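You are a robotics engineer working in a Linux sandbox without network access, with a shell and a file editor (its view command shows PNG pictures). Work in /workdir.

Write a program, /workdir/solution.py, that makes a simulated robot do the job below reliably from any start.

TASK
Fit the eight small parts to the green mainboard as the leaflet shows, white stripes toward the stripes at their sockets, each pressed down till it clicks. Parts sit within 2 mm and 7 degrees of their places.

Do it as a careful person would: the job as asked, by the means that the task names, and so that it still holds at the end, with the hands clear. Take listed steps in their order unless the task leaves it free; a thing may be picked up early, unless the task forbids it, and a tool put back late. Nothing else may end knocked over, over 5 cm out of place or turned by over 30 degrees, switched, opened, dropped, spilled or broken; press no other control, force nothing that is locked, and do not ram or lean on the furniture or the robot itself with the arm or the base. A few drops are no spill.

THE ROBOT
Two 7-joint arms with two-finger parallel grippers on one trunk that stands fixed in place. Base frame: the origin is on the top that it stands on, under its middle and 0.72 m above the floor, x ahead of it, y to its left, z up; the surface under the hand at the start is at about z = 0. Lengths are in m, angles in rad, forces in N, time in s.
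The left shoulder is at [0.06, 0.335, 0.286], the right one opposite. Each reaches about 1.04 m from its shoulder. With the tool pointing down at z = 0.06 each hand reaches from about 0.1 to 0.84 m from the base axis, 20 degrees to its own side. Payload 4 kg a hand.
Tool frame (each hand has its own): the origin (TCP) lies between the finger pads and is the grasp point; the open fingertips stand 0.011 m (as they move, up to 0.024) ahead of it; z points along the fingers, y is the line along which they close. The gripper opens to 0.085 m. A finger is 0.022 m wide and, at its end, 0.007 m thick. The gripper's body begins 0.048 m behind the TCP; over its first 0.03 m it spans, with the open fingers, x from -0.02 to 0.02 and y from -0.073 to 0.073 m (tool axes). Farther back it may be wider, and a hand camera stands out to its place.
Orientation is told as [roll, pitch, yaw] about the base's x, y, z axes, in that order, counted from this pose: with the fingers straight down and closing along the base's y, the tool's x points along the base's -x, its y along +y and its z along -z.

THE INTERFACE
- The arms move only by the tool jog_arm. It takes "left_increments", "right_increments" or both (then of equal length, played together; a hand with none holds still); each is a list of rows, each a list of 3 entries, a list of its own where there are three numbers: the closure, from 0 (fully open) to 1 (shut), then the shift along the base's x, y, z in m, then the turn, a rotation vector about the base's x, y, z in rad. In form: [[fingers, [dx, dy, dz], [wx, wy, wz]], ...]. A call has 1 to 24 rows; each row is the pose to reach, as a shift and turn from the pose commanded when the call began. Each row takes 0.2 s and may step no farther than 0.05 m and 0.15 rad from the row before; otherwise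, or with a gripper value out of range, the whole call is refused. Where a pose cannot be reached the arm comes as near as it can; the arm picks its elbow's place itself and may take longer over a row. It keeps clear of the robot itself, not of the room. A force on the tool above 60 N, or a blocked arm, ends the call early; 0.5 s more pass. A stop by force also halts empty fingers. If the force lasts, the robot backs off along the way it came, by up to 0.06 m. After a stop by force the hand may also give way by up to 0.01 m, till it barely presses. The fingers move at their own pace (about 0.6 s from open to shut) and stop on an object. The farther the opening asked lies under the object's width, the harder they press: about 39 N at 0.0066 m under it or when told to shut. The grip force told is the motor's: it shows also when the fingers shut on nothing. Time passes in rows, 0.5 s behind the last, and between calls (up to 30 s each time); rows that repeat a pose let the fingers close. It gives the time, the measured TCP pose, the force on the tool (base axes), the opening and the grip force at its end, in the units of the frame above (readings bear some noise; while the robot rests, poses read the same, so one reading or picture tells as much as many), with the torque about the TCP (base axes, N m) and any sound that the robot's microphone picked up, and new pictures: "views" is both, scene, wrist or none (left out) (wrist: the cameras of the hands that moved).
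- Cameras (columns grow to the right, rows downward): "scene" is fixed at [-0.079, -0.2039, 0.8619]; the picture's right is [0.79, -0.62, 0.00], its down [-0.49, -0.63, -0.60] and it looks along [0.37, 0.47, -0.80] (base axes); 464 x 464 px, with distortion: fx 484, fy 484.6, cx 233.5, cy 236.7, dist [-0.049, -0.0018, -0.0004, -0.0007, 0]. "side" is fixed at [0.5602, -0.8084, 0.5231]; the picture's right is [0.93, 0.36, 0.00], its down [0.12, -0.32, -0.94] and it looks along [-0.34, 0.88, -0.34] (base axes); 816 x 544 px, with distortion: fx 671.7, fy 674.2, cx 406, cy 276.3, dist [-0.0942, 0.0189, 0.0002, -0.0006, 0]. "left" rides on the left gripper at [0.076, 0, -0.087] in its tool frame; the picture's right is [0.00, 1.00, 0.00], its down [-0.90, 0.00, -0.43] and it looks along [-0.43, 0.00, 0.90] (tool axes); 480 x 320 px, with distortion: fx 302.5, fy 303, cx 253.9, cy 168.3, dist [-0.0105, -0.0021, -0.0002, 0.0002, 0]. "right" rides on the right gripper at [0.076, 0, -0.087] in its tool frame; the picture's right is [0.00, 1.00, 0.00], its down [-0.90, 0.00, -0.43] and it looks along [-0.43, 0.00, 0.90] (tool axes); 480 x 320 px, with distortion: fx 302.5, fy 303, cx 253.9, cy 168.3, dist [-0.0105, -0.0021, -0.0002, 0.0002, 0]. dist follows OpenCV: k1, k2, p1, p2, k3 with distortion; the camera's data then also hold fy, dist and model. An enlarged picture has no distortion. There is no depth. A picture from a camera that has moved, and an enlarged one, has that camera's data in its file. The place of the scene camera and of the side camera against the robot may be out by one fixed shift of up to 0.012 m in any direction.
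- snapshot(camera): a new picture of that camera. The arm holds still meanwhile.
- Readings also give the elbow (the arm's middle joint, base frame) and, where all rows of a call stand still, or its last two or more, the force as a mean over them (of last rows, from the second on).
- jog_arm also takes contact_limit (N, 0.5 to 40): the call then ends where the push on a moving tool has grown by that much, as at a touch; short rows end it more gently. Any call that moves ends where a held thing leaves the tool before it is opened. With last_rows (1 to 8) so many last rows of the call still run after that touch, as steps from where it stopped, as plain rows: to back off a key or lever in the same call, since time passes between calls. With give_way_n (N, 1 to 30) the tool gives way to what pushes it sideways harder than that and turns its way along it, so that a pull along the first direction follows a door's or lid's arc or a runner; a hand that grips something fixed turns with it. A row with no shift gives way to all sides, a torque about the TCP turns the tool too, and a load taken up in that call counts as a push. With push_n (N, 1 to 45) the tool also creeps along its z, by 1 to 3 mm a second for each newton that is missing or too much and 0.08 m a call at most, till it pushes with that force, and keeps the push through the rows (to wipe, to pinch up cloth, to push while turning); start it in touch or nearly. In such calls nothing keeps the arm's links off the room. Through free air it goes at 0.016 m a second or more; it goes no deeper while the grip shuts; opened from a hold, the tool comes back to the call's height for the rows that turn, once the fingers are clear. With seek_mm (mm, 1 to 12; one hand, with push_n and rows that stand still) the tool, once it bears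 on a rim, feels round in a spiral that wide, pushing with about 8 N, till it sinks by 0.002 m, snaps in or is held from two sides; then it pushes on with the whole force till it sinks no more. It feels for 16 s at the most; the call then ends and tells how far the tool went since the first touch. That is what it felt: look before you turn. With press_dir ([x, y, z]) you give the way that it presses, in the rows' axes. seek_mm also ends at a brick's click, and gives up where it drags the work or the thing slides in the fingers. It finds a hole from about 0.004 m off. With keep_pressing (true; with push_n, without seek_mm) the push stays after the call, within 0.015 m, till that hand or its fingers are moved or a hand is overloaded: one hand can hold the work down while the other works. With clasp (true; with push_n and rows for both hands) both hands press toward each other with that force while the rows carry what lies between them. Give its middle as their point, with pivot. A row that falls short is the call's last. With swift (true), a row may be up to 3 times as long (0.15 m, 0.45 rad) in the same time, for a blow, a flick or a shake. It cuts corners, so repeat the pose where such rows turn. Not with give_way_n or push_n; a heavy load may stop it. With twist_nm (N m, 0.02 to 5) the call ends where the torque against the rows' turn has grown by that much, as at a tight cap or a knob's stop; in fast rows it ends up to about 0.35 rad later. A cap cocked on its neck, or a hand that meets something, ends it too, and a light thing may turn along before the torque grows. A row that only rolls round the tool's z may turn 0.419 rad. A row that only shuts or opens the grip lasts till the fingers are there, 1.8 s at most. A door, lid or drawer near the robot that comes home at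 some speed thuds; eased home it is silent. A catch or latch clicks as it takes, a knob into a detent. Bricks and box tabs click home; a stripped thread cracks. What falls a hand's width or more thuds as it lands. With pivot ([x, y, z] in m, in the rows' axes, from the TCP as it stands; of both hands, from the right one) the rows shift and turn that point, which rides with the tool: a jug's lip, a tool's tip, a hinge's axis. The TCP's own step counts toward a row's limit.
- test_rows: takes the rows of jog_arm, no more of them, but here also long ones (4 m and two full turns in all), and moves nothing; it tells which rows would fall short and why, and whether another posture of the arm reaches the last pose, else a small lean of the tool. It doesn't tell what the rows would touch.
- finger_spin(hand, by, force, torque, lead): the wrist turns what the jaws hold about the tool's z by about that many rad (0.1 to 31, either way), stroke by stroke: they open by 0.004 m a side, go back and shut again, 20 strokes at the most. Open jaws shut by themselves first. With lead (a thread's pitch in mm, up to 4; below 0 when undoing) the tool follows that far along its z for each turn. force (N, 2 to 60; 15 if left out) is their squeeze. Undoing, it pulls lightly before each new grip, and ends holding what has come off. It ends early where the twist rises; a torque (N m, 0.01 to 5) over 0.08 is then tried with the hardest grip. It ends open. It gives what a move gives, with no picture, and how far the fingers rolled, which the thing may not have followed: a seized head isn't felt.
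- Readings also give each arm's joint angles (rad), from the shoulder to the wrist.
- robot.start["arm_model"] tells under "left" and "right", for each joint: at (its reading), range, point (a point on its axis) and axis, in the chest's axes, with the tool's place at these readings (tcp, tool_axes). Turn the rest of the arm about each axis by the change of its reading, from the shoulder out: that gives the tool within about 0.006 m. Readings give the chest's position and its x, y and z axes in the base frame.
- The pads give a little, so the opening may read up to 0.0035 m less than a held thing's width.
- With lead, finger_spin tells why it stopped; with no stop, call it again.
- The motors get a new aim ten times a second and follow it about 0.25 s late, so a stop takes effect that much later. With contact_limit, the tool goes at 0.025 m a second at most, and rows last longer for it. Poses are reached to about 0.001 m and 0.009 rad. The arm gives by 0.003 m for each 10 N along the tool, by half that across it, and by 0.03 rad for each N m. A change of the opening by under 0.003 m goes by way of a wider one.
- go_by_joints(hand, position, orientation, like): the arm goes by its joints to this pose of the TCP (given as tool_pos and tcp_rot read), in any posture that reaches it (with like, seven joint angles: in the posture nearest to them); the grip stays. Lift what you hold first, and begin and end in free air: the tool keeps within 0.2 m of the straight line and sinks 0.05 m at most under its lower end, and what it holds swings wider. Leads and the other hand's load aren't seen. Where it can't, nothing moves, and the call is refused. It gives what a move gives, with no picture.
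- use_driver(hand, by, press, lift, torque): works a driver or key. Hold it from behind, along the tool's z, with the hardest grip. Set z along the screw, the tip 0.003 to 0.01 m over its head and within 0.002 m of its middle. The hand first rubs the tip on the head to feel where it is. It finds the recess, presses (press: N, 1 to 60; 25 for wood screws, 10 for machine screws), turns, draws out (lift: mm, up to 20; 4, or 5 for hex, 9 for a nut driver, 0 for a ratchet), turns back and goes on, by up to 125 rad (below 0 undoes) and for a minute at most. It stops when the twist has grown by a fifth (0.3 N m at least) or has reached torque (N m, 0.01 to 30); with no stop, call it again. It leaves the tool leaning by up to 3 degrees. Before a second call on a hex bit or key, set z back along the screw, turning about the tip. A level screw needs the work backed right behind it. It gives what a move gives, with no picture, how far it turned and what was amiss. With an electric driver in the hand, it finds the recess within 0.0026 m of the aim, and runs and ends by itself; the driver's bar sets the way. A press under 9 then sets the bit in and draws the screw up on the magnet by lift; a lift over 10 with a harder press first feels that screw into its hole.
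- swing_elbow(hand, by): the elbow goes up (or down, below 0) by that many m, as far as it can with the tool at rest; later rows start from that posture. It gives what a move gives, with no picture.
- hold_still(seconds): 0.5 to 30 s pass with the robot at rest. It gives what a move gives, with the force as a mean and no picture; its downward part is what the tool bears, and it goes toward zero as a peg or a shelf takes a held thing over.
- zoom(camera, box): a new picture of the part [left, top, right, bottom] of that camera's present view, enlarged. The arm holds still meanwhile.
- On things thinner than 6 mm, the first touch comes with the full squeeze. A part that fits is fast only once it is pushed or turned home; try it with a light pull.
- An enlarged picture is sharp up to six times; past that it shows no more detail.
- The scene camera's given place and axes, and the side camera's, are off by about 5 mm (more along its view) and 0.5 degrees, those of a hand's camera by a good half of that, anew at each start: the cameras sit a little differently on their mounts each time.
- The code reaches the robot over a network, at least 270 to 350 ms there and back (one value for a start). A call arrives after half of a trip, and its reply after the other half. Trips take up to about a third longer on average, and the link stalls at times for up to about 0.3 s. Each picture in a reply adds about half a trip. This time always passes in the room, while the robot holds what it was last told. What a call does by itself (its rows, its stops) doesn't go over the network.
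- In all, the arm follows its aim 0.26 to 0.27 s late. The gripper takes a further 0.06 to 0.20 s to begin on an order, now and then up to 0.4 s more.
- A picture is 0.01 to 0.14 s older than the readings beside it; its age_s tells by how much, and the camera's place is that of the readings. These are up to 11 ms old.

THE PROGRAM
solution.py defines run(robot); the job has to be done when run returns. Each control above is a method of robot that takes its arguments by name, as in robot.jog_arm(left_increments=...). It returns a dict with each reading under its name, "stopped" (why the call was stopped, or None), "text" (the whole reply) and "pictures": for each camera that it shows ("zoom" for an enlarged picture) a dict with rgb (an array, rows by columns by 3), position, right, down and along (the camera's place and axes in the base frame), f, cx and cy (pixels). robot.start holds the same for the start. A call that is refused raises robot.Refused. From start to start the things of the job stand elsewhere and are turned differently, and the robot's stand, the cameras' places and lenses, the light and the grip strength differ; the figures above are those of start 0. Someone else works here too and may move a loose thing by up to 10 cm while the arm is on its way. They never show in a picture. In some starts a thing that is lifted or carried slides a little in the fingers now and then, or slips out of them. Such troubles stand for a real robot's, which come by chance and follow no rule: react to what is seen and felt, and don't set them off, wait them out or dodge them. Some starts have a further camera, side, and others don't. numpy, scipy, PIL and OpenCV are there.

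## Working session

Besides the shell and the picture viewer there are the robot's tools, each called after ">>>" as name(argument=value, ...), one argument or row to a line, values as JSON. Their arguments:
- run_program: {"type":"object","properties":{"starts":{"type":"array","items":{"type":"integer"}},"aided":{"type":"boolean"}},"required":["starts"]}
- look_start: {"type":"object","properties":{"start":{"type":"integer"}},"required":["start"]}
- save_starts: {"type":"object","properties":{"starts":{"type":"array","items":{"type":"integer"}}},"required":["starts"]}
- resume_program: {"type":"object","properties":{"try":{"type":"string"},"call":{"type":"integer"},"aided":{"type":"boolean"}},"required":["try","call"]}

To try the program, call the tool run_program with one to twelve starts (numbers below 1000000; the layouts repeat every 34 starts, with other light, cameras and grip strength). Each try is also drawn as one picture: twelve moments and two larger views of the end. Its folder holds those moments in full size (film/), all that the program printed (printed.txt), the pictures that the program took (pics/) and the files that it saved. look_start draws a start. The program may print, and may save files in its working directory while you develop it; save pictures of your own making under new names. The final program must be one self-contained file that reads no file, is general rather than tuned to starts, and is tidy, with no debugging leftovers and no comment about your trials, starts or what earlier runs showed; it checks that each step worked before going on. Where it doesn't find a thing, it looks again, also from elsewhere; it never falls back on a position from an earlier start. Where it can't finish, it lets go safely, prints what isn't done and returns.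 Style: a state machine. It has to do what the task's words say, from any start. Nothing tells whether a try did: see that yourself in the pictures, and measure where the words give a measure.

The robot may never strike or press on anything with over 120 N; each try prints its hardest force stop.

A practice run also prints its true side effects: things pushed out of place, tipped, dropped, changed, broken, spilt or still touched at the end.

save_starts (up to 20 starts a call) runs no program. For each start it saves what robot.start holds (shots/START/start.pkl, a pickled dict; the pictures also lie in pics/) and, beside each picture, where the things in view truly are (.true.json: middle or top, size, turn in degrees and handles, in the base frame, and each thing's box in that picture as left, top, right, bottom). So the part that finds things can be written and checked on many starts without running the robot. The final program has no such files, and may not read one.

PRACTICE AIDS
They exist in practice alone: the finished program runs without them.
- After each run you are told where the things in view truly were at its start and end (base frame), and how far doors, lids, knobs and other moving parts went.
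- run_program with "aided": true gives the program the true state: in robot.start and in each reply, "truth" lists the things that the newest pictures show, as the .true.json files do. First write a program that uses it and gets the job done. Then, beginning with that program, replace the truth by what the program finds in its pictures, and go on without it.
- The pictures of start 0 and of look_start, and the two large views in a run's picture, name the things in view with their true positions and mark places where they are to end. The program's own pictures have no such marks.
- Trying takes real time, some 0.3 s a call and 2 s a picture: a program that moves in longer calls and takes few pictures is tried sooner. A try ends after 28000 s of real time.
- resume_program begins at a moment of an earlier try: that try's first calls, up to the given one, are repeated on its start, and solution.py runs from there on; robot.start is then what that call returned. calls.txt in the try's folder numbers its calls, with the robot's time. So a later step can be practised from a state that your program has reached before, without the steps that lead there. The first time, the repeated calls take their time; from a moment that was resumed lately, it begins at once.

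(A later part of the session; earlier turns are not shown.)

```bash
cd /workdir && ls && wc -l src/*.py && cat src/j_job.py
```

```text
dev
pics
runs
shots
solution.py
src
start0
view
   83 src/a_head.py
   81 src/b_shape.py
   98 src/c_models.py
  187 src/d_view.py
   32 src/e_search.py
  216 src/f_find.py
  177 src/g_arm.py
  428 src/h_plan.py
  147 src/i_rig.py
  504 src/j_job.py
 1953 total
# ---------------------------------------------------------------- the job

FOUND, SHOWN = 0.3, 0.22    # the agreement that finds a thing, and that confirms an expected one
HOVER = 0.007               # the pins' height over the socket at the last look
MOST_SETBACKS = 9           # for one socket
STATIONS = ((0, -0.02), (-0.22, 0), (0.17, 0), (-0.1, -0.15), (0.1, -0.15), (-0.1, 0.11), (0.1, 0.11),
            (-0.26, -0.17), (-0.28, 0.15), (0.25, -0.17), (0.26, 0.13), (-0.37, 0), (0, -0.26))

State = enum.Enum("State", "FIND_BOARD PARK CALIBRATE SURVEY CHOOSE REACH GRASP LIFT CARRY ALIGN INSERT "
                           "RELEASE CHECK SET_DOWN RECOVER FINISH DONE")


def level_distance(first, second):
    return np.linalg.norm((first - second)[:2])


class Job:
    """The state machine: each state is the method of its name and returns the next state."""

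    def __init__(self, robot):
        self.rig, self.bench = Rig(robot), Bench()
        self.hand = None            # the hand at work; the other one is parked
        self.calibrated = set()
        self.move = None            # the transfer under way
        self.held = None            # the pose of its part in the tool frame, while it is held
        self.taken_at = None        # the tool's pose when it gripped the part
        self.lost_near = []         # where to look first for a part that has gone
        self.handled = False        # whether a part may have come to lie on the board
        self.presses = 0
        self.setbacks, self.shunned, self.false_spots = 0, [], []

    def run(self):
        state = State.FIND_BOARD
        while state is not State.DONE:
            try:
                state = getattr(self, state.name.lower())()
            except Setback as setback:
                print(f"{state.name}: {setback}")
                self.setbacks += 1
                if self.move is not None:
                    self.shunned.append((self.move.hand, self.move.grip.family))
                if state is State.FINISH or self.setbacks > MOST_SETBACKS + 3:
                    state = State.DONE
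                else:
                    state = State.RECOVER
        self.report()

    def report(self):
        left = [SOCKETS[socket][0].name for socket in self.open_sockets()]
        print("Not fitted: " + ", ".join(left) if left else "All eight parts are fitted.")

    # What is left to do.

    def open_sockets(self):
        return [socket for socket in range(len(SOCKETS)) if socket not in self.bench.seated]

    def loose(self, kind):
        return [part for part in self.bench.loose if part.kind is kind]

    def wanted(self, kind):
        """How many loose things of a kind there should be."""
        return 1 if kind is HOLDER else sum(SOCKETS[socket][0] is kind for socket in self.open_sockets())

    def missing(self):
        return [kind for kind in KINDS if len(self.loose(kind)) < self.wanted(kind)]

    # Moving the arms.

    def blocks_now(self, hand):
        return self.bench.standing_blocks() + arm_blocks(other_hand(hand), self.rig.joints(other_hand(hand)))

    def travel(self, hand, joints, opening=None):
        """Takes an arm to a posture along a free route, with the fingers at this opening on arrival."""
        rig = self.rig
        balls = hand_balls(round(rig.opening(hand), 3))
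        if self.held is not None:
            balls = np.vstack([balls, load_balls(self.move.part.kind, self.held)])
        low = self.bench.low_blocks() if self.bench.board is not None else []
        path = route(hand, rig.joints(hand), joints, balls, self.blocks_now(hand), low)
        if path is None:
            raise Setback("there is no free route")
        rig.follow(hand, path)
        if opening is not None and abs(rig.opening(hand) - opening) > 0.002:
            rig.set_opening(hand, opening)

    def employ(self, hand):
        """Makes this the hand at work and parks the other."""
        if self.hand not in (None, hand):
            self.travel(self.hand, self.bench.parking[self.hand])
        self.hand = hand

    def look_at(self, hand, target, distances, unlike=()):
        """Points a hand's camera at a target, turned unlike the given tool poses; tells if it can."""
        cost, joints = viewpoints(hand, target, distances, self.bench.tall_blocks(hand))
        if not len(cost):
            return False
        cost = cost + 0.35 * swing(joints, self.rig.joints(hand))
        tools = forward(hand, joints)[2]
        for tool in unlike:
            cosine = (np.einsum("nij,ij->n", tools[:, :3, :3], tool[:3, :3]) - 1) / 2
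            cost += 2.5 * np.exp(2 * (cosine - 1)) + np.exp(12 * (tools[:, 2, :3] @ tool[2, :3] - 1))
        self.employ(hand)
        self.travel(hand, joints[cost.argmin()], FULL_OPENING)
        return True

    def withdraw(self):
        """Takes the hand up and back to its stand-off."""
        tool = self.rig.aim[self.hand]
        if self.rig.jog(self.hand, [shifted(tool, RISE * Z), stand_off(tool)], pace=0.012):
            raise Setback("the hand was stopped on its way up")

    # Looking.

    def hidden(self, view, point):
        """Whether a point is out of the picture or behind the robot or something tall."""
        arms = [item for hand in HANDS for item in arm_blocks(hand, self.rig.joints(hand))
                if gap(view.eye[None], 0, [item]) > 0]
        ray = unit(point - view.eye)[None]
        return (not view.holds(view.project(point), 0.012 / view.pixel_size(point))
                or not sight_is_clear(view.eye, point + 0.01 * Z, self.bench.standing_blocks() + arms)
                or np.isfinite(cast_scene(view.cover, view.eye, ray)[0][0]))

    def identify(self, camera, kind, place):
        """Looks closely at a place for a part of a kind; notes and returns it if it is there."""
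        bench = self.bench
        view = self.rig.zoom(camera, place, kind.shape.radius + 0.016)
        frame, agreement = locate_part(view, kind, place, bench.grounds(place, kind), bench.bodies())
        if agreement < FOUND:
            self.false_spots.append((kind, place))
            return None
        part = Part(kind, frame, agreement)
        rivals = [other for other in bench.loose if np.linalg.norm(other.centre - part.centre) < 0.012]
        if any(other.agreement > agreement for other in rivals):
            return None
        bench.loose = [other for other in bench.loose if other not in rivals] + [part]
        if len(self.loose(kind)) > self.wanted(kind):
            bench.loose.remove(self.loose(kind)[0])
        return part if part in bench.loose else None

    def take_stock(self, camera, around=None):
        """Brings the list of loose parts up to date with a new picture."""
        bench, view = self.bench, self.rig.snapshot(camera)
        screens = [(LEAFLET, bench.leaflet)]
        seen = [spot for spot in spots(view, bench.board, bench.bodies(), screens) if not self.hidden(view, spot[1])]
        for part in list(bench.loose):
            there = any(kind is part.kind and view.offset(place, part.centre) < 0.6 * kind.shape.radius
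                        for kind, place in seen)
            if not there and part.kind is not HOLDER and not self.hidden(view, part.centre):
                bench.loose.remove(part)
                self.identify(camera, part.kind, part.centre)
        for kind, place in seen:
            known = any(view.offset(place, part.centre) < part.kind.shape.radius for part in bench.loose)
            tried = any(kind is other and level_distance(place, spot) < 0.015 for other, spot in self.false_spots)
            close = around is not None and level_distance(place, around) < 0.07 and self.wanted(kind)
            possible = self.handled or 0 in bench.grounds(place, kind)
            if possible and not known and not tried and (close or len(self.loose(kind)) < self.wanted(kind)):
                self.identify(camera, kind, place)
        return view

    def register(self, camera):
        """Corrects a fixed camera's pose so that it sees the board where the board is."""
        view = self.rig.zoom(camera, self.bench.board[:3, 3], 0.14)
        frame, agreement = refit_board(view, self.bench.board, 0.04, self.bench.fitted_bodies())
        if agreement > FOUND:
            self.rig.mount[camera] = shifted(view.frame, apply(self.bench.board, BOARD.centre) - apply(frame, BOARD.centre))
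        return agreement > FOUND

    def look_in_hand(self):
        """Measures how the part sits in the fingers; returns the picture that showed it."""
        rig, kind = self.rig, self.move.part.kind
        if abs(rig.opening(self.hand) - self.move.grip.width) > 0.003:
            raise Setback(f"the {kind.name} has left its place in the fingers")
        tool = rig.tool(self.hand)
        view = rig.zoom(self.hand, apply(tool @ self.held, kind.shape.centre * (1, 1, 0.5)), kind.shape.radius + 0.014)
        held, agreement = locate_held(view, kind, tool, self.held, self.bench.bodies())
        if agreement < SHOWN:
            raise Setback(f"the {kind.name} is not seen where it should be in the fingers")
        self.held = held
        return view

    def is_seated(self, socket):
        """Whether the hand's camera shows the part in its seat, the right way round."""
        kind, seat = SOCKETS[socket][0], self.bench.seat(socket)
        view = self.rig.zoom(self.hand, apply(seat, kind.shape.centre), kind.shape.radius + 0.012)
        others = [(BOARD, self.bench.board)] + self.bench.fitted_bodies(without=socket)
        frame, agreement = fit_edges([view], kind.shape, seat, slack_of([0.0015] * 3, [0.03] * 3), FINE, others)
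        distance, angle = apart(frame, seat)
        return agreement > SHOWN and distance < 0.0025 and angle < 0.12

    # The states.

    def board_views(self):
        """Pictures in which to seek the board: the first ones, then new ones from elsewhere."""
        for camera in self.rig.fixed_cameras + list(HANDS):
            yield camera, self.rig.view(camera)
        for hand, y in (("right", 0.0), ("left", 0.5), ("right", 0.25), ("right", -0.3)):
            self.bench.parking = {name: self.rig.joints(name) for name in HANDS}
            self.hand = None
            if self.look_at(hand, np.array([0.28, y, 0]), [0.48]):
                for camera in [hand] + self.rig.fixed_cameras:
                    yield camera, self.rig.snapshot(camera)

    def find_board(self):
        for camera, view in self.board_views():
            guess, agreement = locate_board(view)
            if agreement > 0.2:
                frame, agreement = refit_board(self.rig.zoom(camera, guess[:3, 3], 0.13), guess, 0.006)
                if agreement > FOUND:
                    self.bench.board = level(frame)
                    return State.PARK
        print("The mainboard was not found.")
        return State.DONE

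    def park(self):
        """Finds the leaflet and clears both arms away from the board."""
        rig, bench = self.rig, self.bench
        bench.leaflet = locate_leaflet([rig.view(camera) for camera in rig.fixed_cameras], bench.board)[0]
        self.hand = None
        for hand in sorted(HANDS, key=lambda name: -level_distance(rig.tool(name)[:3, 3], bench.board[:3, 3])):
            bench.parking[hand] = parking_posture(hand, bench.standing_blocks(), bench.board, rig.joints(hand))
            self.travel(hand, bench.parking[hand])
        bench.leaflet = locate_leaflet([rig.snapshot(camera) for camera in rig.fixed_cameras], bench.board)[0]
        return State.CALIBRATE

    def calibrate(self):
        """Measures the board and the mount of a hand's camera from several sides."""
        rig, bench = self.rig, self.bench
        target = apply(bench.board, BOARD.centre)
        hand = self.move.hand if self.move else min(
            HANDS, key=lambda name: abs(level_distance(SHOULDER[name], target) - 0.42))
        tools, sightings, views, guess = [], [], [], bench.board
        while len(sightings) < 4 and len(tools) < 7:
            if not self.look_at(hand, apply(guess, BOARD.centre), [0.21, 0.26] if sightings else [0.3], tools):
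                break
            view = rig.snapshot(hand)
            tools.append(rig.tool(hand))
            span = 0.02 if sightings or self.calibrated else 0.06
            frame, agreement = refit_board(view, guess, span, bench.fitted_bodies())
            if agreement > FOUND:
                sightings.append((tools[-1], inverse(view.frame) @ frame))
                views.append(view)
                guess = level(frame)
        if len(sightings) < 3:
            raise Setback(f"the {hand} hand's camera did not see the board from enough sides")
        mount, board, scatter = calibrate_mount(sightings, guess)
        if scatter > 12:
            raise Setback("the views of the board do not agree")
        rig.mount[hand], bench.board = mount, board
        first, self.move = not self.calibrated, None
        self.calibrated.add(hand)
        if not first:
            return State.CHOOSE
        for view, (tool, _) in zip(views, sightings):
            view.frame = tool @ mount
        fixed = [rig.view(camera) for camera in rig.fixed_cameras if self.register(camera)]
        frame, agreement = locate_leaflet(fixed + views, board)
        if agreement > 0.1:
            bench.leaflet = frame
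        return State.SURVEY

    def survey(self):
        """Looks over the table from one station after another till all parts are known."""
        bench = self.bench
        targets = [apply(bench.board, (x, y, 0.02)) for x, y in STATIONS]
        if self.lost_near:
            targets = self.lost_near + sorted(targets, key=lambda target: level_distance(target, self.lost_near[0]))
        self.false_spots, self.lost_near = [], []
        distances = [0.36, 0.3, 0.25] if self.setbacks % 2 == 0 else [0.27, 0.22]
        for target in targets:
            hands = sorted(self.calibrated, key=lambda name: name != self.hand) + list(set(HANDS) - self.calibrated)
            if any(self.look_at(hand, target, distances) for hand in hands):
                self.take_stock(self.hand)
            if not self.missing():
                return State.CHOOSE
        self.travel(self.hand, bench.parking[self.hand])
        for camera in self.rig.fixed_cameras:
            if self.missing():
                self.take_stock(camera)
        kind = SOCKETS[self.open_sockets()[0]][0]
        if not self.loose(kind):
            self.setbacks += 2
            raise Setback(f"no {kind.name} was found")
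        return State.CHOOSE

    def choose(self):
        """Plans the next transfer, in the leaflet's order."""
        self.move, sockets = None, self.open_sockets()
        if not sockets or self.setbacks > MOST_SETBACKS:
            return State.FINISH
        kind = SOCKETS[sockets[0]][0]
        if not self.loose(kind):
            return State.SURVEY
        arms = {hand: (self.rig.joints(hand), OTHER_HAND_COST * ((hand != self.hand) + (hand not in self.calibrated)))
                for hand in HANDS}
        sockets = [socket for socket in sockets if SOCKETS[socket][0] is kind]
        self.move = plan_transfer(self.bench, self.loose(kind), sockets, arms, self.shunned)
        if self.move is None:
            self.lost_near = [self.loose(kind)[0].centre]
            self.bench.loose.remove(self.loose(kind)[0])
            raise Setback(f"no way was found to take the {kind.name}")
        return State.REACH if self.move.hand in self.calibrated else State.CALIBRATE

    def reach(self):
        """Goes to the stand-off and looks whether the part and its neighbours lie as planned."""
        move, bench = self.move, self.bench
        self.employ(move.hand)
        self.travel(move.hand, move.joints, move.grip.width + move.grip.spare)
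        planned = move.part
        bench.loose.remove(planned)
        move.part = self.identify(move.hand, planned.kind, planned.centre)
        before = list(bench.loose)
        self.false_spots = [spot for spot in self.false_spots if spot[0] is not planned.kind]
        self.take_stock(move.hand, around=planned.centre)
        if move.part is None:
            self.lost_near = [planned.centre]
            raise Setback(f"the {planned.kind.name} is no longer where it was")
        if planned.kind.symmetric and apart(move.part.frame, planned.frame)[1] > 2.5:
            move.part.frame = move.part.frame @ pose(rotation=HALF_TURN)
        distance, angle = apart(move.part.frame, planned.frame)
        newcomers = [part for part in bench.loose if level_distance(part.centre, planned.centre) < 0.1
                     and all(level_distance(part.centre, other.centre) > 0.004 for other in before)]
        if distance > 0.004 or angle > 0.12 or newcomers or move.part not in bench.loose:
            self.setbacks += 0.5
            return State.CHOOSE
        return State.GRASP

    def grasp(self):
        """Comes down over the part, feeling its way, and shuts the fingers."""
        rig, hand, move = self.rig, self.hand, self.move
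        target = move.part.frame @ move.grip.tool
        if rig.jog(hand, [stand_off(target), shifted(target, RISE * Z)], pace=0.012, contact_limit=5):
            raise Setback("the hand met something on its way to the part")
        rig.settle(hand, shifted(target, RISE * Z), 1.0 * MM)
        balls = hand_balls(move.grip.width)
        on_table = (carried(target, balls)[:, 2] - balls[:, 3]).min() < 1.5 * MM
        depth = rig.tool(hand)[2, 3] - target[2, 3] + 1.2 * MM * on_table
        rig.jog(hand, [shifted(rig.aim[hand], -depth * Z)], pace=0.002, contact_limit=3)
        if rig.tool(hand)[2, 3] - target[2, 3] > 2.5 * MM:
            raise Setback("the fingers came down on something")
        rig.set_opening(hand, 0)
        self.taken_at = rig.tool(hand)
        if abs(rig.opening(hand) - move.grip.width) > 2 * MM:
            raise Setback(f"the fingers did not close on the {move.part.kind.name} as planned")
        slip = (inverse(self.taken_at) @ target)[:3, 3] * (1, 0, 1)
        self.held = shifted(inverse(move.grip.tool), slip)
        self.bench.loose.remove(move.part)
        return State.LIFT

    def lift(self):
        """Lifts the part, unless it proves to be fast in its socket, and looks how it is held."""
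        rig, hand, move = self.rig, self.hand, self.move
        tool = rig.aim[hand]
        if rig.jog(hand, [shifted(tool, RISE * Z)], pace=0.002, contact_limit=5):
            for socket in self.open_sockets():
                if SOCKETS[socket][0] is move.part.kind and any(
                        alike(seat, move.part.frame, 0.003, 0.15) for seat in self.bench.seats(socket)):
                    move.socket = socket
                    return State.RELEASE
            raise Setback(f"the {move.part.kind.name} did not come up with the hand")
        if rig.jog(hand, [stand_off(tool)], pace=0.012):
            raise Setback(f"the lift of the {move.part.kind.name} was stopped")
        view, kind = self.look_in_hand(), move.part.kind
        if not kind.symmetric and seems_reversed(view, kind, rig.tool(hand) @ self.held, self.bench.bodies()):
            raise Setback(f"the {kind.name} seems to be the other way round")
        return State.CARRY

    def carry(self):
        """Takes the part to the stand-off over its goal."""
        move, hand = self.move, self.hand
        tall, low = self.bench.tall_blocks(hand), self.bench.low_blocks()
        grips = [Grip(inverse(self.held), move.grip.width), move.grip]
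        cost, joints = visit_costs(hand, move.part.kind, grips, move.goal, tall, low, TIGHT)
        cost = cost + 0.2 * swing(joints, self.rig.joints(hand)) + [[0], [1]]
        if not np.isfinite(cost).any():
            raise Setback("the goal cannot be reached with this grip")
        self.travel(hand, joints[np.unravel_index(cost.argmin(), cost.shape)])
        self.presses = 0
        return State.SET_DOWN if move.socket is None else State.ALIGN

    def align(self):
        """Hovers over the socket and sets the part true to it by what one picture shows of both."""
        rig, hand, bench, move = self.rig, self.hand, self.bench, self.move
        kind, seat = move.part.kind, move.goal
        for _ in range(4):
            hover = shifted(seat @ inverse(self.held), (kind.plug + HOVER) * Z)
            if rig.jog(hand, [hover], pace=0.012, contact_limit=5):
                raise Setback("the hand was stopped on its way to the socket")
            view = self.look_in_hand()
            others = bench.fitted_bodies() + [(kind.shape, rig.tool(hand) @ self.held)]
            board, agreement = fit_edges([view], BOARD, bench.board, slack_of([0.001, 0.001, 0.0001], [0.0003] * 3),
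                                         FINE, others)
            if agreement > FOUND:
                seat = board @ inverse(bench.board) @ move.goal
            target = seat @ inverse(self.held)
            balls = hand_balls(move.grip.width, TIGHT)
            if gap(carried(move.goal @ inverse(self.held), balls), balls[:, 3], bench.low_blocks()) < -1.0 * MM:
                raise Setback("the part sits so that the fingers would meet the board's fittings")
            distance, angle = apart(shifted(target, (kind.plug + HOVER) * Z), hover)
            if distance < 0.003 and angle < 0.08:
                break
        low_hover = shifted(target, (kind.plug + 0.003) * Z)
        if not rig.jog(hand, [low_hover], pace=0.003, contact_limit=4):
            rig.settle(hand, low_hover, 0.8 * MM)
        return State.INSERT

    def insert(self):
        """Presses the part home; without a click a light pull tells whether it is fast."""
        rig, hand, move = self.rig, self.hand, self.move
        rig.press_down(hand, 25 + 7 * self.presses, 3 + self.presses)
        self.presses += 1
        if abs(rig.opening(hand) - move.grip.width) > 0.003:
            raise Setback(f"the {move.part.kind.name} has left its place in the fingers")
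        if rig.clicked:
            return State.RELEASE
        height = (rig.tool(hand) @ self.held)[2, 3] - move.goal[2, 3]
        rise = max(move.part.kind.plug + HOVER - height, 0.004)
        caught = rig.jog(hand, [shifted(rig.aim[hand], rise * Z)], pace=0.001, contact_limit=5)
        if caught and rig.force(hand)[2] < 0 and height < 0.0015:
            return State.RELEASE
        if self.presses < 3:
            return State.ALIGN
        raise Setback(f"the {move.part.kind.name} does not go into its socket")

    def release(self):
        self.rig.set_opening(self.hand, self.move.grip.width + TIGHT)
        self.held = None
        self.withdraw()
        return State.CHOOSE if self.move.socket is None else State.CHECK

    def check(self):
        """Confirms by picture that the part that clicked is in its seat."""
        socket = self.move.socket
        place = apply(self.bench.seat(socket), SOCKETS[socket][0].shape.centre)
        self.bench.seated.add(socket)
        if not (self.is_seated(socket) or self.look_at(self.hand, place, [0.2, 0.25], [self.rig.tool(self.hand)])
                and self.is_seated(socket)):
            self.bench.seated.remove(socket)
            self.lost_near = [place]
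            raise Setback(f"the {SOCKETS[socket][0].name} is not seen in its seat")
        self.setbacks, self.shunned, self.handled = 0, [], False
        return State.CHOOSE

    def set_down(self):
        """Lowers the part till it touches the table."""
        rig, hand, move = self.rig, self.hand, self.move
        if self.presses == 0:
            self.look_in_hand()
        target = move.goal @ inverse(self.held)
        if not rig.jog(hand, [shifted(target, 0.008 * Z)], pace=0.012, contact_limit=4):
            rig.jog(hand, [shifted(target, -0.002 * Z)], pace=0.001, contact_limit=2)
        self.bench.loose.append(Part(move.part.kind, move.goal))
        self.setbacks += 0.5
        return State.RELEASE

    def recover(self):
        """Gets the hand free and empty after a setback."""
        rig, hand, move = self.rig, self.hand, self.move
        self.handled = True
        if self.bench.board is None:
            return State.FIND_BOARD
        if len(self.bench.parking) < len(HANDS) or hand is None:
            return State.PARK
        if self.held is not None and rig.opening(hand) > 0.003 and self.setbacks <= MOST_SETBACKS + 2:
            return self.put_aside()
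        if self.held is not None:
            ends = np.array([rig.tool(hand)[:3, 3], move.part.centre]) * (1, 1, 0) + 0.02 * Z
            self.lost_near = [ends.mean(0), *ends] if level_distance(*ends) > 0.1 else [ends[0]]
            self.held = None
        if rig.closure[hand] == 1 and move is not None:
            rig.set_opening(hand, max(rig.opening(hand), move.grip.width) + TIGHT)
        if rig.tool(hand)[2, 3] < 0.09:
            self.withdraw()
        return State.CHOOSE if self.calibrated else State.CALIBRATE

    def put_aside(self):
        """Turns the transfer under way into one that sets the held part down on the table."""
        rig, hand, move = self.rig, self.hand, self.move
        tool = rig.aim[hand]
        if tool[2, 3] < 0.1 and rig.jog(hand, [shifted(tool, RISE * Z), stand_off(tool)], pace=0.006, contact_limit=8):
            self.held = None
            raise Setback("the held part does not come free")
        move.socket, self.presses = None, 1
        place = resting_place(self.bench, hand, move.part, Grip(inverse(self.held), move.grip.width), rig.joints(hand))
        move.goal, joints = place or (self.taken_at @ self.held, move.joints)
        self.travel(hand, joints)
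        return State.SET_DOWN

    def finish(self):
        """Looks over the whole board once more and takes the hands clear."""
        bench = self.bench
        if not self.open_sockets() and self.look_at(self.hand, apply(bench.board, BOARD.centre), [0.26, 0.32]):
            view = self.rig.snapshot(self.hand)
            for socket in sorted(bench.seated):
                others = [(BOARD, bench.board)] + bench.fitted_bodies(without=socket)
                slack = slack_of([0.001] * 3, [0.02] * 3)
                agreement = fit_edges([view], SOCKETS[socket][0].rough, bench.seat(socket), slack, FINE[:2], others)[1]
                if agreement < SHOWN and not self.is_seated(socket):
                    print(f"The {SOCKETS[socket][0].name} clicked but is not clearly seen in its seat.")
        self.travel(self.hand, bench.parking[self.hand])
        return State.DONE


def run(robot):
    Job(robot).run()
```

```bash
cd /workdir && cat src/a_head.py src/b_shape.py src/c_models.py
```

```text
"""Fits the eight small parts to the mainboard in the leaflet's order.

Vision: the board and the parts are box models whose colours and edges are matched to the
hand cameras' pictures; each hand camera is calibrated on the board. Motion: grasps, postures
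and paths are chosen with an arm model and a clearance model. The job is the state machine Job.
Poses are 4 x 4 matrices in the base frame; the box models are written in mm.
"""
import dataclasses
import enum
import functools
import itertools
import math

import cv2
import numpy as np
from scipy.optimize import least_squares
from scipy.sparse.csgraph import dijkstra
from scipy.spatial import ConvexHull
from scipy.spatial.transform import Rotation

MM = 0.001
X, Y, Z = np.eye(3)
HANDS = ("left", "right")


def other_hand(hand):
    return {"left": "right", "right": "left"}.get(hand)


def turn(vector):
    return cv2.Rodrigues(np.asarray(vector, float))[0]


def turn_vector(matrix):
    return Rotation.from_matrix(matrix[:3, :3]).as_rotvec()


def pose(position=(0, 0, 0), rotation=None):
    out = np.eye(4)
    out[:3, 3] = position
    if rotation is not None:
        out[:3, :3] = rotation
    return out


def inverse(frame):
    return pose(-frame[:3, :3].T @ frame[:3, 3], frame[:3, :3].T)


def apply(frame, points):
    return np.asarray(points) @ frame[:3, :3].T + frame[:3, 3]


def shifted(frame, shift):
    return pose(frame[:3, 3] + shift, frame[:3, :3])


def level(frame):
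    """The frame laid flat on the table."""
    return pose(frame[:3, 3] * (1, 1, 0), turn(math.atan2(frame[1, 0], frame[0, 0]) * Z))


def nudged(frame, step, pivot):
    """The frame shifted by step[:3] and turned by step[3:] about the pivot."""
    rotation = turn(step[3:])
    return pose(pivot + step[:3] + rotation @ (frame[:3, 3] - pivot), rotation @ frame[:3, :3])


def apart(first, second):
    """Distance and angle between two poses."""
    cosine = (np.trace(first[:3, :3].T @ second[:3, :3]) - 1) / 2
    return np.linalg.norm(first[:3, 3] - second[:3, 3]), math.acos(np.clip(cosine, -1, 1))


def alike(first, second, distance, angle):
    """Whether two poses differ by less than a distance and an angle."""
    return bool(np.all(np.less(apart(first, second), (distance, angle))))


def unit(vectors):
    return vectors / np.maximum(np.linalg.norm(vectors, axis=-1, keepdims=True), 1e-12)


# ---------------------------------------------------------------- box models

COLOURS = {
    "table": (165, 150, 122), "white": (215, 213, 210), "black": (32, 32, 32),
    "blue": (38, 80, 150), "navy": (40, 52, 115), "red": (150, 32, 28),
    "orange": (205, 105, 38), "green": (60, 150, 68), "yellow": (205, 172, 35),
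    "grey": (88, 90, 94), "brass": (125, 95, 35), "metal": (165, 165, 168),
    "pcb": (28, 90, 48), "ivory": (185, 180, 160), "print": (110, 150, 110), "hand": (40, 40, 40),
}
MATERIAL = {name: index for index, name in enumerate(COLOURS)}


def box(material, x, y, width, depth, foot, top, fillet=0.0):
    return (MATERIAL[material], x - width / 2, y - depth / 2, foot,
            x + width / 2, y + depth / 2, top, fillet)


def decal(material, x, y, width, depth, height):
    return box(material, x, y, width, depth, height - 0.02, height + 0.06)


class Shape:
    """Axis-parallel boxes with a material each, and sample points along their edges."""

    def __init__(self, boxes, pitch=1.2):
        table = np.array(boxes, float)
        self.material = table[:, 0].astype(int)
        self.low, self.high, self.fillet = table[:, 1:4] * MM, table[:, 4:7] * MM, table[:, 7] * MM
        self.bounds = np.array([self.low.min(0), self.high.max(0)])
        self.centre = self.bounds.mean(0)
        self.size = self.bounds[1] - self.bounds[0]
        self.radius = np.linalg.norm(self.size) / 2
        self.corners = np.array([corner for low, high in zip(self.low, self.high)
                                 for corner in itertools.product(*zip(low, high))])
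        rows = []
        for index, size in enumerate(self.high - self.low):
            ends = [(0.5,) if length < 0.15 * MM else (0, 1) for length in size]
            for axis in range(3):
                count = int(size[axis] / (pitch * MM) + 0.3)
                ends_here = ends[:axis] + [(np.arange(count) + 0.5) / max(count, 1)] + ends[axis + 1:]
                rows += [(index, axis) + share for share in itertools.product(*ends_here)]
        rows = np.reshape(rows, (-1, 5))
        self.owner, self.share = rows[:, 0].astype(int), rows[:, 2:]
        self.tangent = np.eye(3)[rows[:, 1].astype(int)]
        self.outward = (2 * self.share - 1) * (1 - self.tangent)
        self.points = self.low[self.owner] + self.share * (self.high - self.low)[self.owner]

    def cast(self, origin, rays):
        """Range, box and face axis of what each ray meets first; the range is inf at a miss."""
        with np.errstate(divide="ignore", invalid="ignore"):
            slope = (1 / rays).astype(np.float32)
            low, high = (self.low - origin).astype(np.float32), (self.high - origin).astype(np.float32)
            entries, leave = [], np.inf
            for axis in range(3):
                first, second = slope[:, axis, None] * low[:, axis], slope[:, axis, None] * high[:, axis]
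                entries.append(np.minimum(first, second))
                leave = np.minimum(leave, np.maximum(first, second))
            enter = np.maximum(np.maximum(entries[0], entries[1]), entries[2])
            enter = np.where((enter <= leave) & (enter > 0), enter, np.inf)
        rows, hit = np.arange(len(rays)), enter.argmin(1)
        return enter[rows, hit], hit, np.argmax([entry[rows, hit] for entry in entries], axis=0)


def cast_scene(bodies, origin, rays):
    """Range, material, face axis and body of the first hit among (shape, pose) bodies."""
    count = len(rays)
    reach, material = np.full(count, np.inf), np.zeros(count, int)
    face, body = np.zeros(count, int), np.full(count, -1)
    for index, (shape, frame) in enumerate(bodies):
        start, local = apply(inverse(frame), origin), rays @ frame[:3, :3]
        middle = shape.centre - start
        near = np.flatnonzero(middle @ middle - (local @ middle) ** 2 < shape.radius ** 2)
        if len(near):
            distance, hit, axis = shape.cast(start, local[near])
            first = distance < reach[near]
            near = near[first]
            reach[near], material[near] = distance[first], shape.material[hit[first]]
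            face[near], body[near] = axis[first], index
    return reach, material, face, body


# ---------------------------------------------------------------- the things of the job


class Kind:
    """A type of part. Its origin is under its pins, z is up and the stripe lies toward -y."""

    def __init__(self, name, colour, plug, boxes, symmetric=False):
        self.name, self.colour, self.plug, self.symmetric = name, colour, plug * MM, symmetric
        self.shape = Shape(boxes)
        self.rough = Shape([row for row in boxes if max(row[4] - row[1], row[5] - row[2]) > 1], 2.0)
        self.top = self.shape.bounds[1, 2]
        volume = np.prod(self.shape.high - self.shape.low, axis=1)
        self.middle = volume @ (self.shape.high + self.shape.low) / (2 * volume.sum())
        self.rests = self.stable_rests()

    def stable_rests(self):
        """The poses in which it can rest on the table over the origin, the usual one first."""
        planes = ConvexHull(self.shape.corners).equations
        heights = -(planes[:, :3] @ self.middle + planes[:, 3])
        downs = []
        for plane, height in zip(planes, heights):
            foot = self.middle + height * plane[:3]
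            fresh = all(plane[:3] @ other < 0.98 for other in downs)
            if fresh and np.max(planes[:, :3] @ foot + planes[:, 3]) < 1e-6:
                downs.append(plane[:3])
        downs.sort(key=lambda down: down @ (Y if self.symmetric else Z))
        rests = []
        for down in downs:
            rotation = Rotation.align_vectors([-Z], [down])[0].as_matrix()
            position = -rotation @ self.shape.centre
            position[2] = -(self.shape.corners @ rotation[2]).min()
            rests.append(pose(position, rotation))
        return rests


def module(pcb, sink, width, depth, row, pins, fins, sink_y, sink_width, sink_depth, top):
    boxes = [box(pcb, 0, 0, width, depth, 8.5, 10.1),
             decal("white", 0, 1.8 - depth / 2, width - 1.9, 2.65, 10.1),
             box(sink, 0, sink_y, sink_width, sink_depth, 10.1, 12.1)]
    boxes += [box(sink, x, sink_y, 1.0, sink_depth, 12.1, top)
              for x in np.linspace(-0.5, 0.5, fins) * (sink_width - 1)]
    for x in (-row, row):
        boxes.append(box("black", x, 0, 2.54, 2.54 * pins, 6, 8.5))
        boxes += [box("brass", x, y, 0.7, 0.7, 0, 6) for y in (np.arange(pins) - (pins - 1) / 2) * 2.54]
    return boxes


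def connector(colour, width, poles):
    boxes = [box(colour, 0, 0, width, 13, 7, 21, 0.5), box(colour, 0, 0.3, width - 2.5, 8.4, 0, 7),
             decal("white", 0, -4.5, width - 2.3, 2.65, 21)]
    return boxes + [box("black", x, -6.5, 3, 0.1, 11, 14.8)
                    for x in (np.arange(poles) - (poles - 1) / 2) * width / poles]


DRIVER = Kind("driver module", "blue", 6, module("navy", "blue", 15.3, 22, 6.35, 8, 5, 1.6, 14, 14, 23.1))
PROCESSOR = Kind("processor module", "red", 6, module("red", "red", 21, 42, 8.9, 15, 7, -1, 18.9, 18.4, 20.1)
                 + [box("metal", 0, 17.9, 8.2, 5.7, 10.1, 13.2, 0.9)])
RELAY = Kind("relay", "grey", 8, [
    box("grey", 0, 0, 24, 26, 8, 33, 1.2), decal("white", 0, -10, 19.2, 2.65, 33),
    box("brass", -7.5, 6, 0.8, 6.3, 0, 8), box("brass", -7.5, -7, 0.8, 6.3, 0, 8),
    box("brass", 7.5, -7, 0.8, 6.3, 0, 8), box("brass", 5, 8, 6.3, 0.8, 0, 8)])
FUSE = Kind("flat fuse", "yellow", 6.5, [
    box("yellow", 0, 0, 19, 5, 16.5, 19, 0.5), box("yellow", 0, 0, 18.35, 4, 6.5, 16.5, 0.5),
    box("metal", -4.7, 0, 4.9, 0.7, 0, 6.5), box("metal", 4.7, 0, 4.9, 0.7, 0, 6.5)], symmetric=True)
MOTOR = Kind("motor connector", "green", 7, connector("green", 20.3, 4))
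POWER = Kind("power connector", "orange", 7, connector("orange", 15.2, 2))
HOLDER = Kind("fuse holder", "black", 0, [box("black", 0, 0, 34, 28, 0, 13, 1.0)])
KINDS = (DRIVER, PROCESSOR, RELAY, FUSE, MOTOR, POWER)

# The sockets in the leaflet's order: part, colour, x, y, width, depth, top (board frame, mm).
SOCKETS = (
    (DRIVER, "ivory", -56, 26, 18.8, 23.9, 25.5), (DRIVER, "ivory", -18, 26, 18.8, 23.9, 25.5),
    (DRIVER, "ivory", 20, 26, 18.8, 23.9, 25.5), (PROCESSOR, "ivory", -54, -23, 23.7, 43, 25.5),
    (RELAY, "ivory", 60, 25, 26.9, 29, 27.5), (FUSE, "ivory", -17, -28, 22.8, 8.9, 26.5),
    (MOTOR, "green", 22, -30, 23.9, 13.9, 26.5), (POWER, "orange", 60, -30, 18.9, 13.9, 26.5))
PCB_TOP = 18.0


def board_boxes():
    boxes = [box("pcb", 0, 0, 169.9, 109.9, PCB_TOP - 1.6, PCB_TOP)]
    for kind, colour, x, y, width, depth, top in SOCKETS:
        boxes.append(box(colour, x, y, width, depth, PCB_TOP, top))
        if not kind.symmetric:
            boxes.append(decal("white", x, y - depth / 2 - 2.52, width - 1.65, 2.7, PCB_TOP))
    chips = ((-20, -8, 9, 7), (6, -10, 5, 4), (30, -9, 10, 6), (52, -10, 4, 6), (70, -10, 6, 4))
    return boxes + [box("black", *chip, PCB_TOP, PCB_TOP + 1.2) for chip in chips]


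BOARD, ROUGH_BOARD = Shape(board_boxes(), 1.5), Shape(board_boxes(), 5.0)
BASE_PLATE = Shape([box("metal", 0, 0, 200, 126, 0, 6)], 100)

# The leaflet's sheet with its larger pictures, and how the sheet leans on its foot edge.
LEAFLET = Shape([box("white", 0, 148.5, 420, 297, -1, 0), decal("pcb", 150, 65, 88, 56, 0),
                 decal("pcb", 48, 66, 66, 34, 0), decal("pcb", -153, 201, 66, 36, 0),
                 decal("print", -108, 56, 188, 92, 0), decal("print", 90, 172, 150, 62, 0)], 8.0)
LEAN = pose(rotation=turn(math.radians(63) * X))
```

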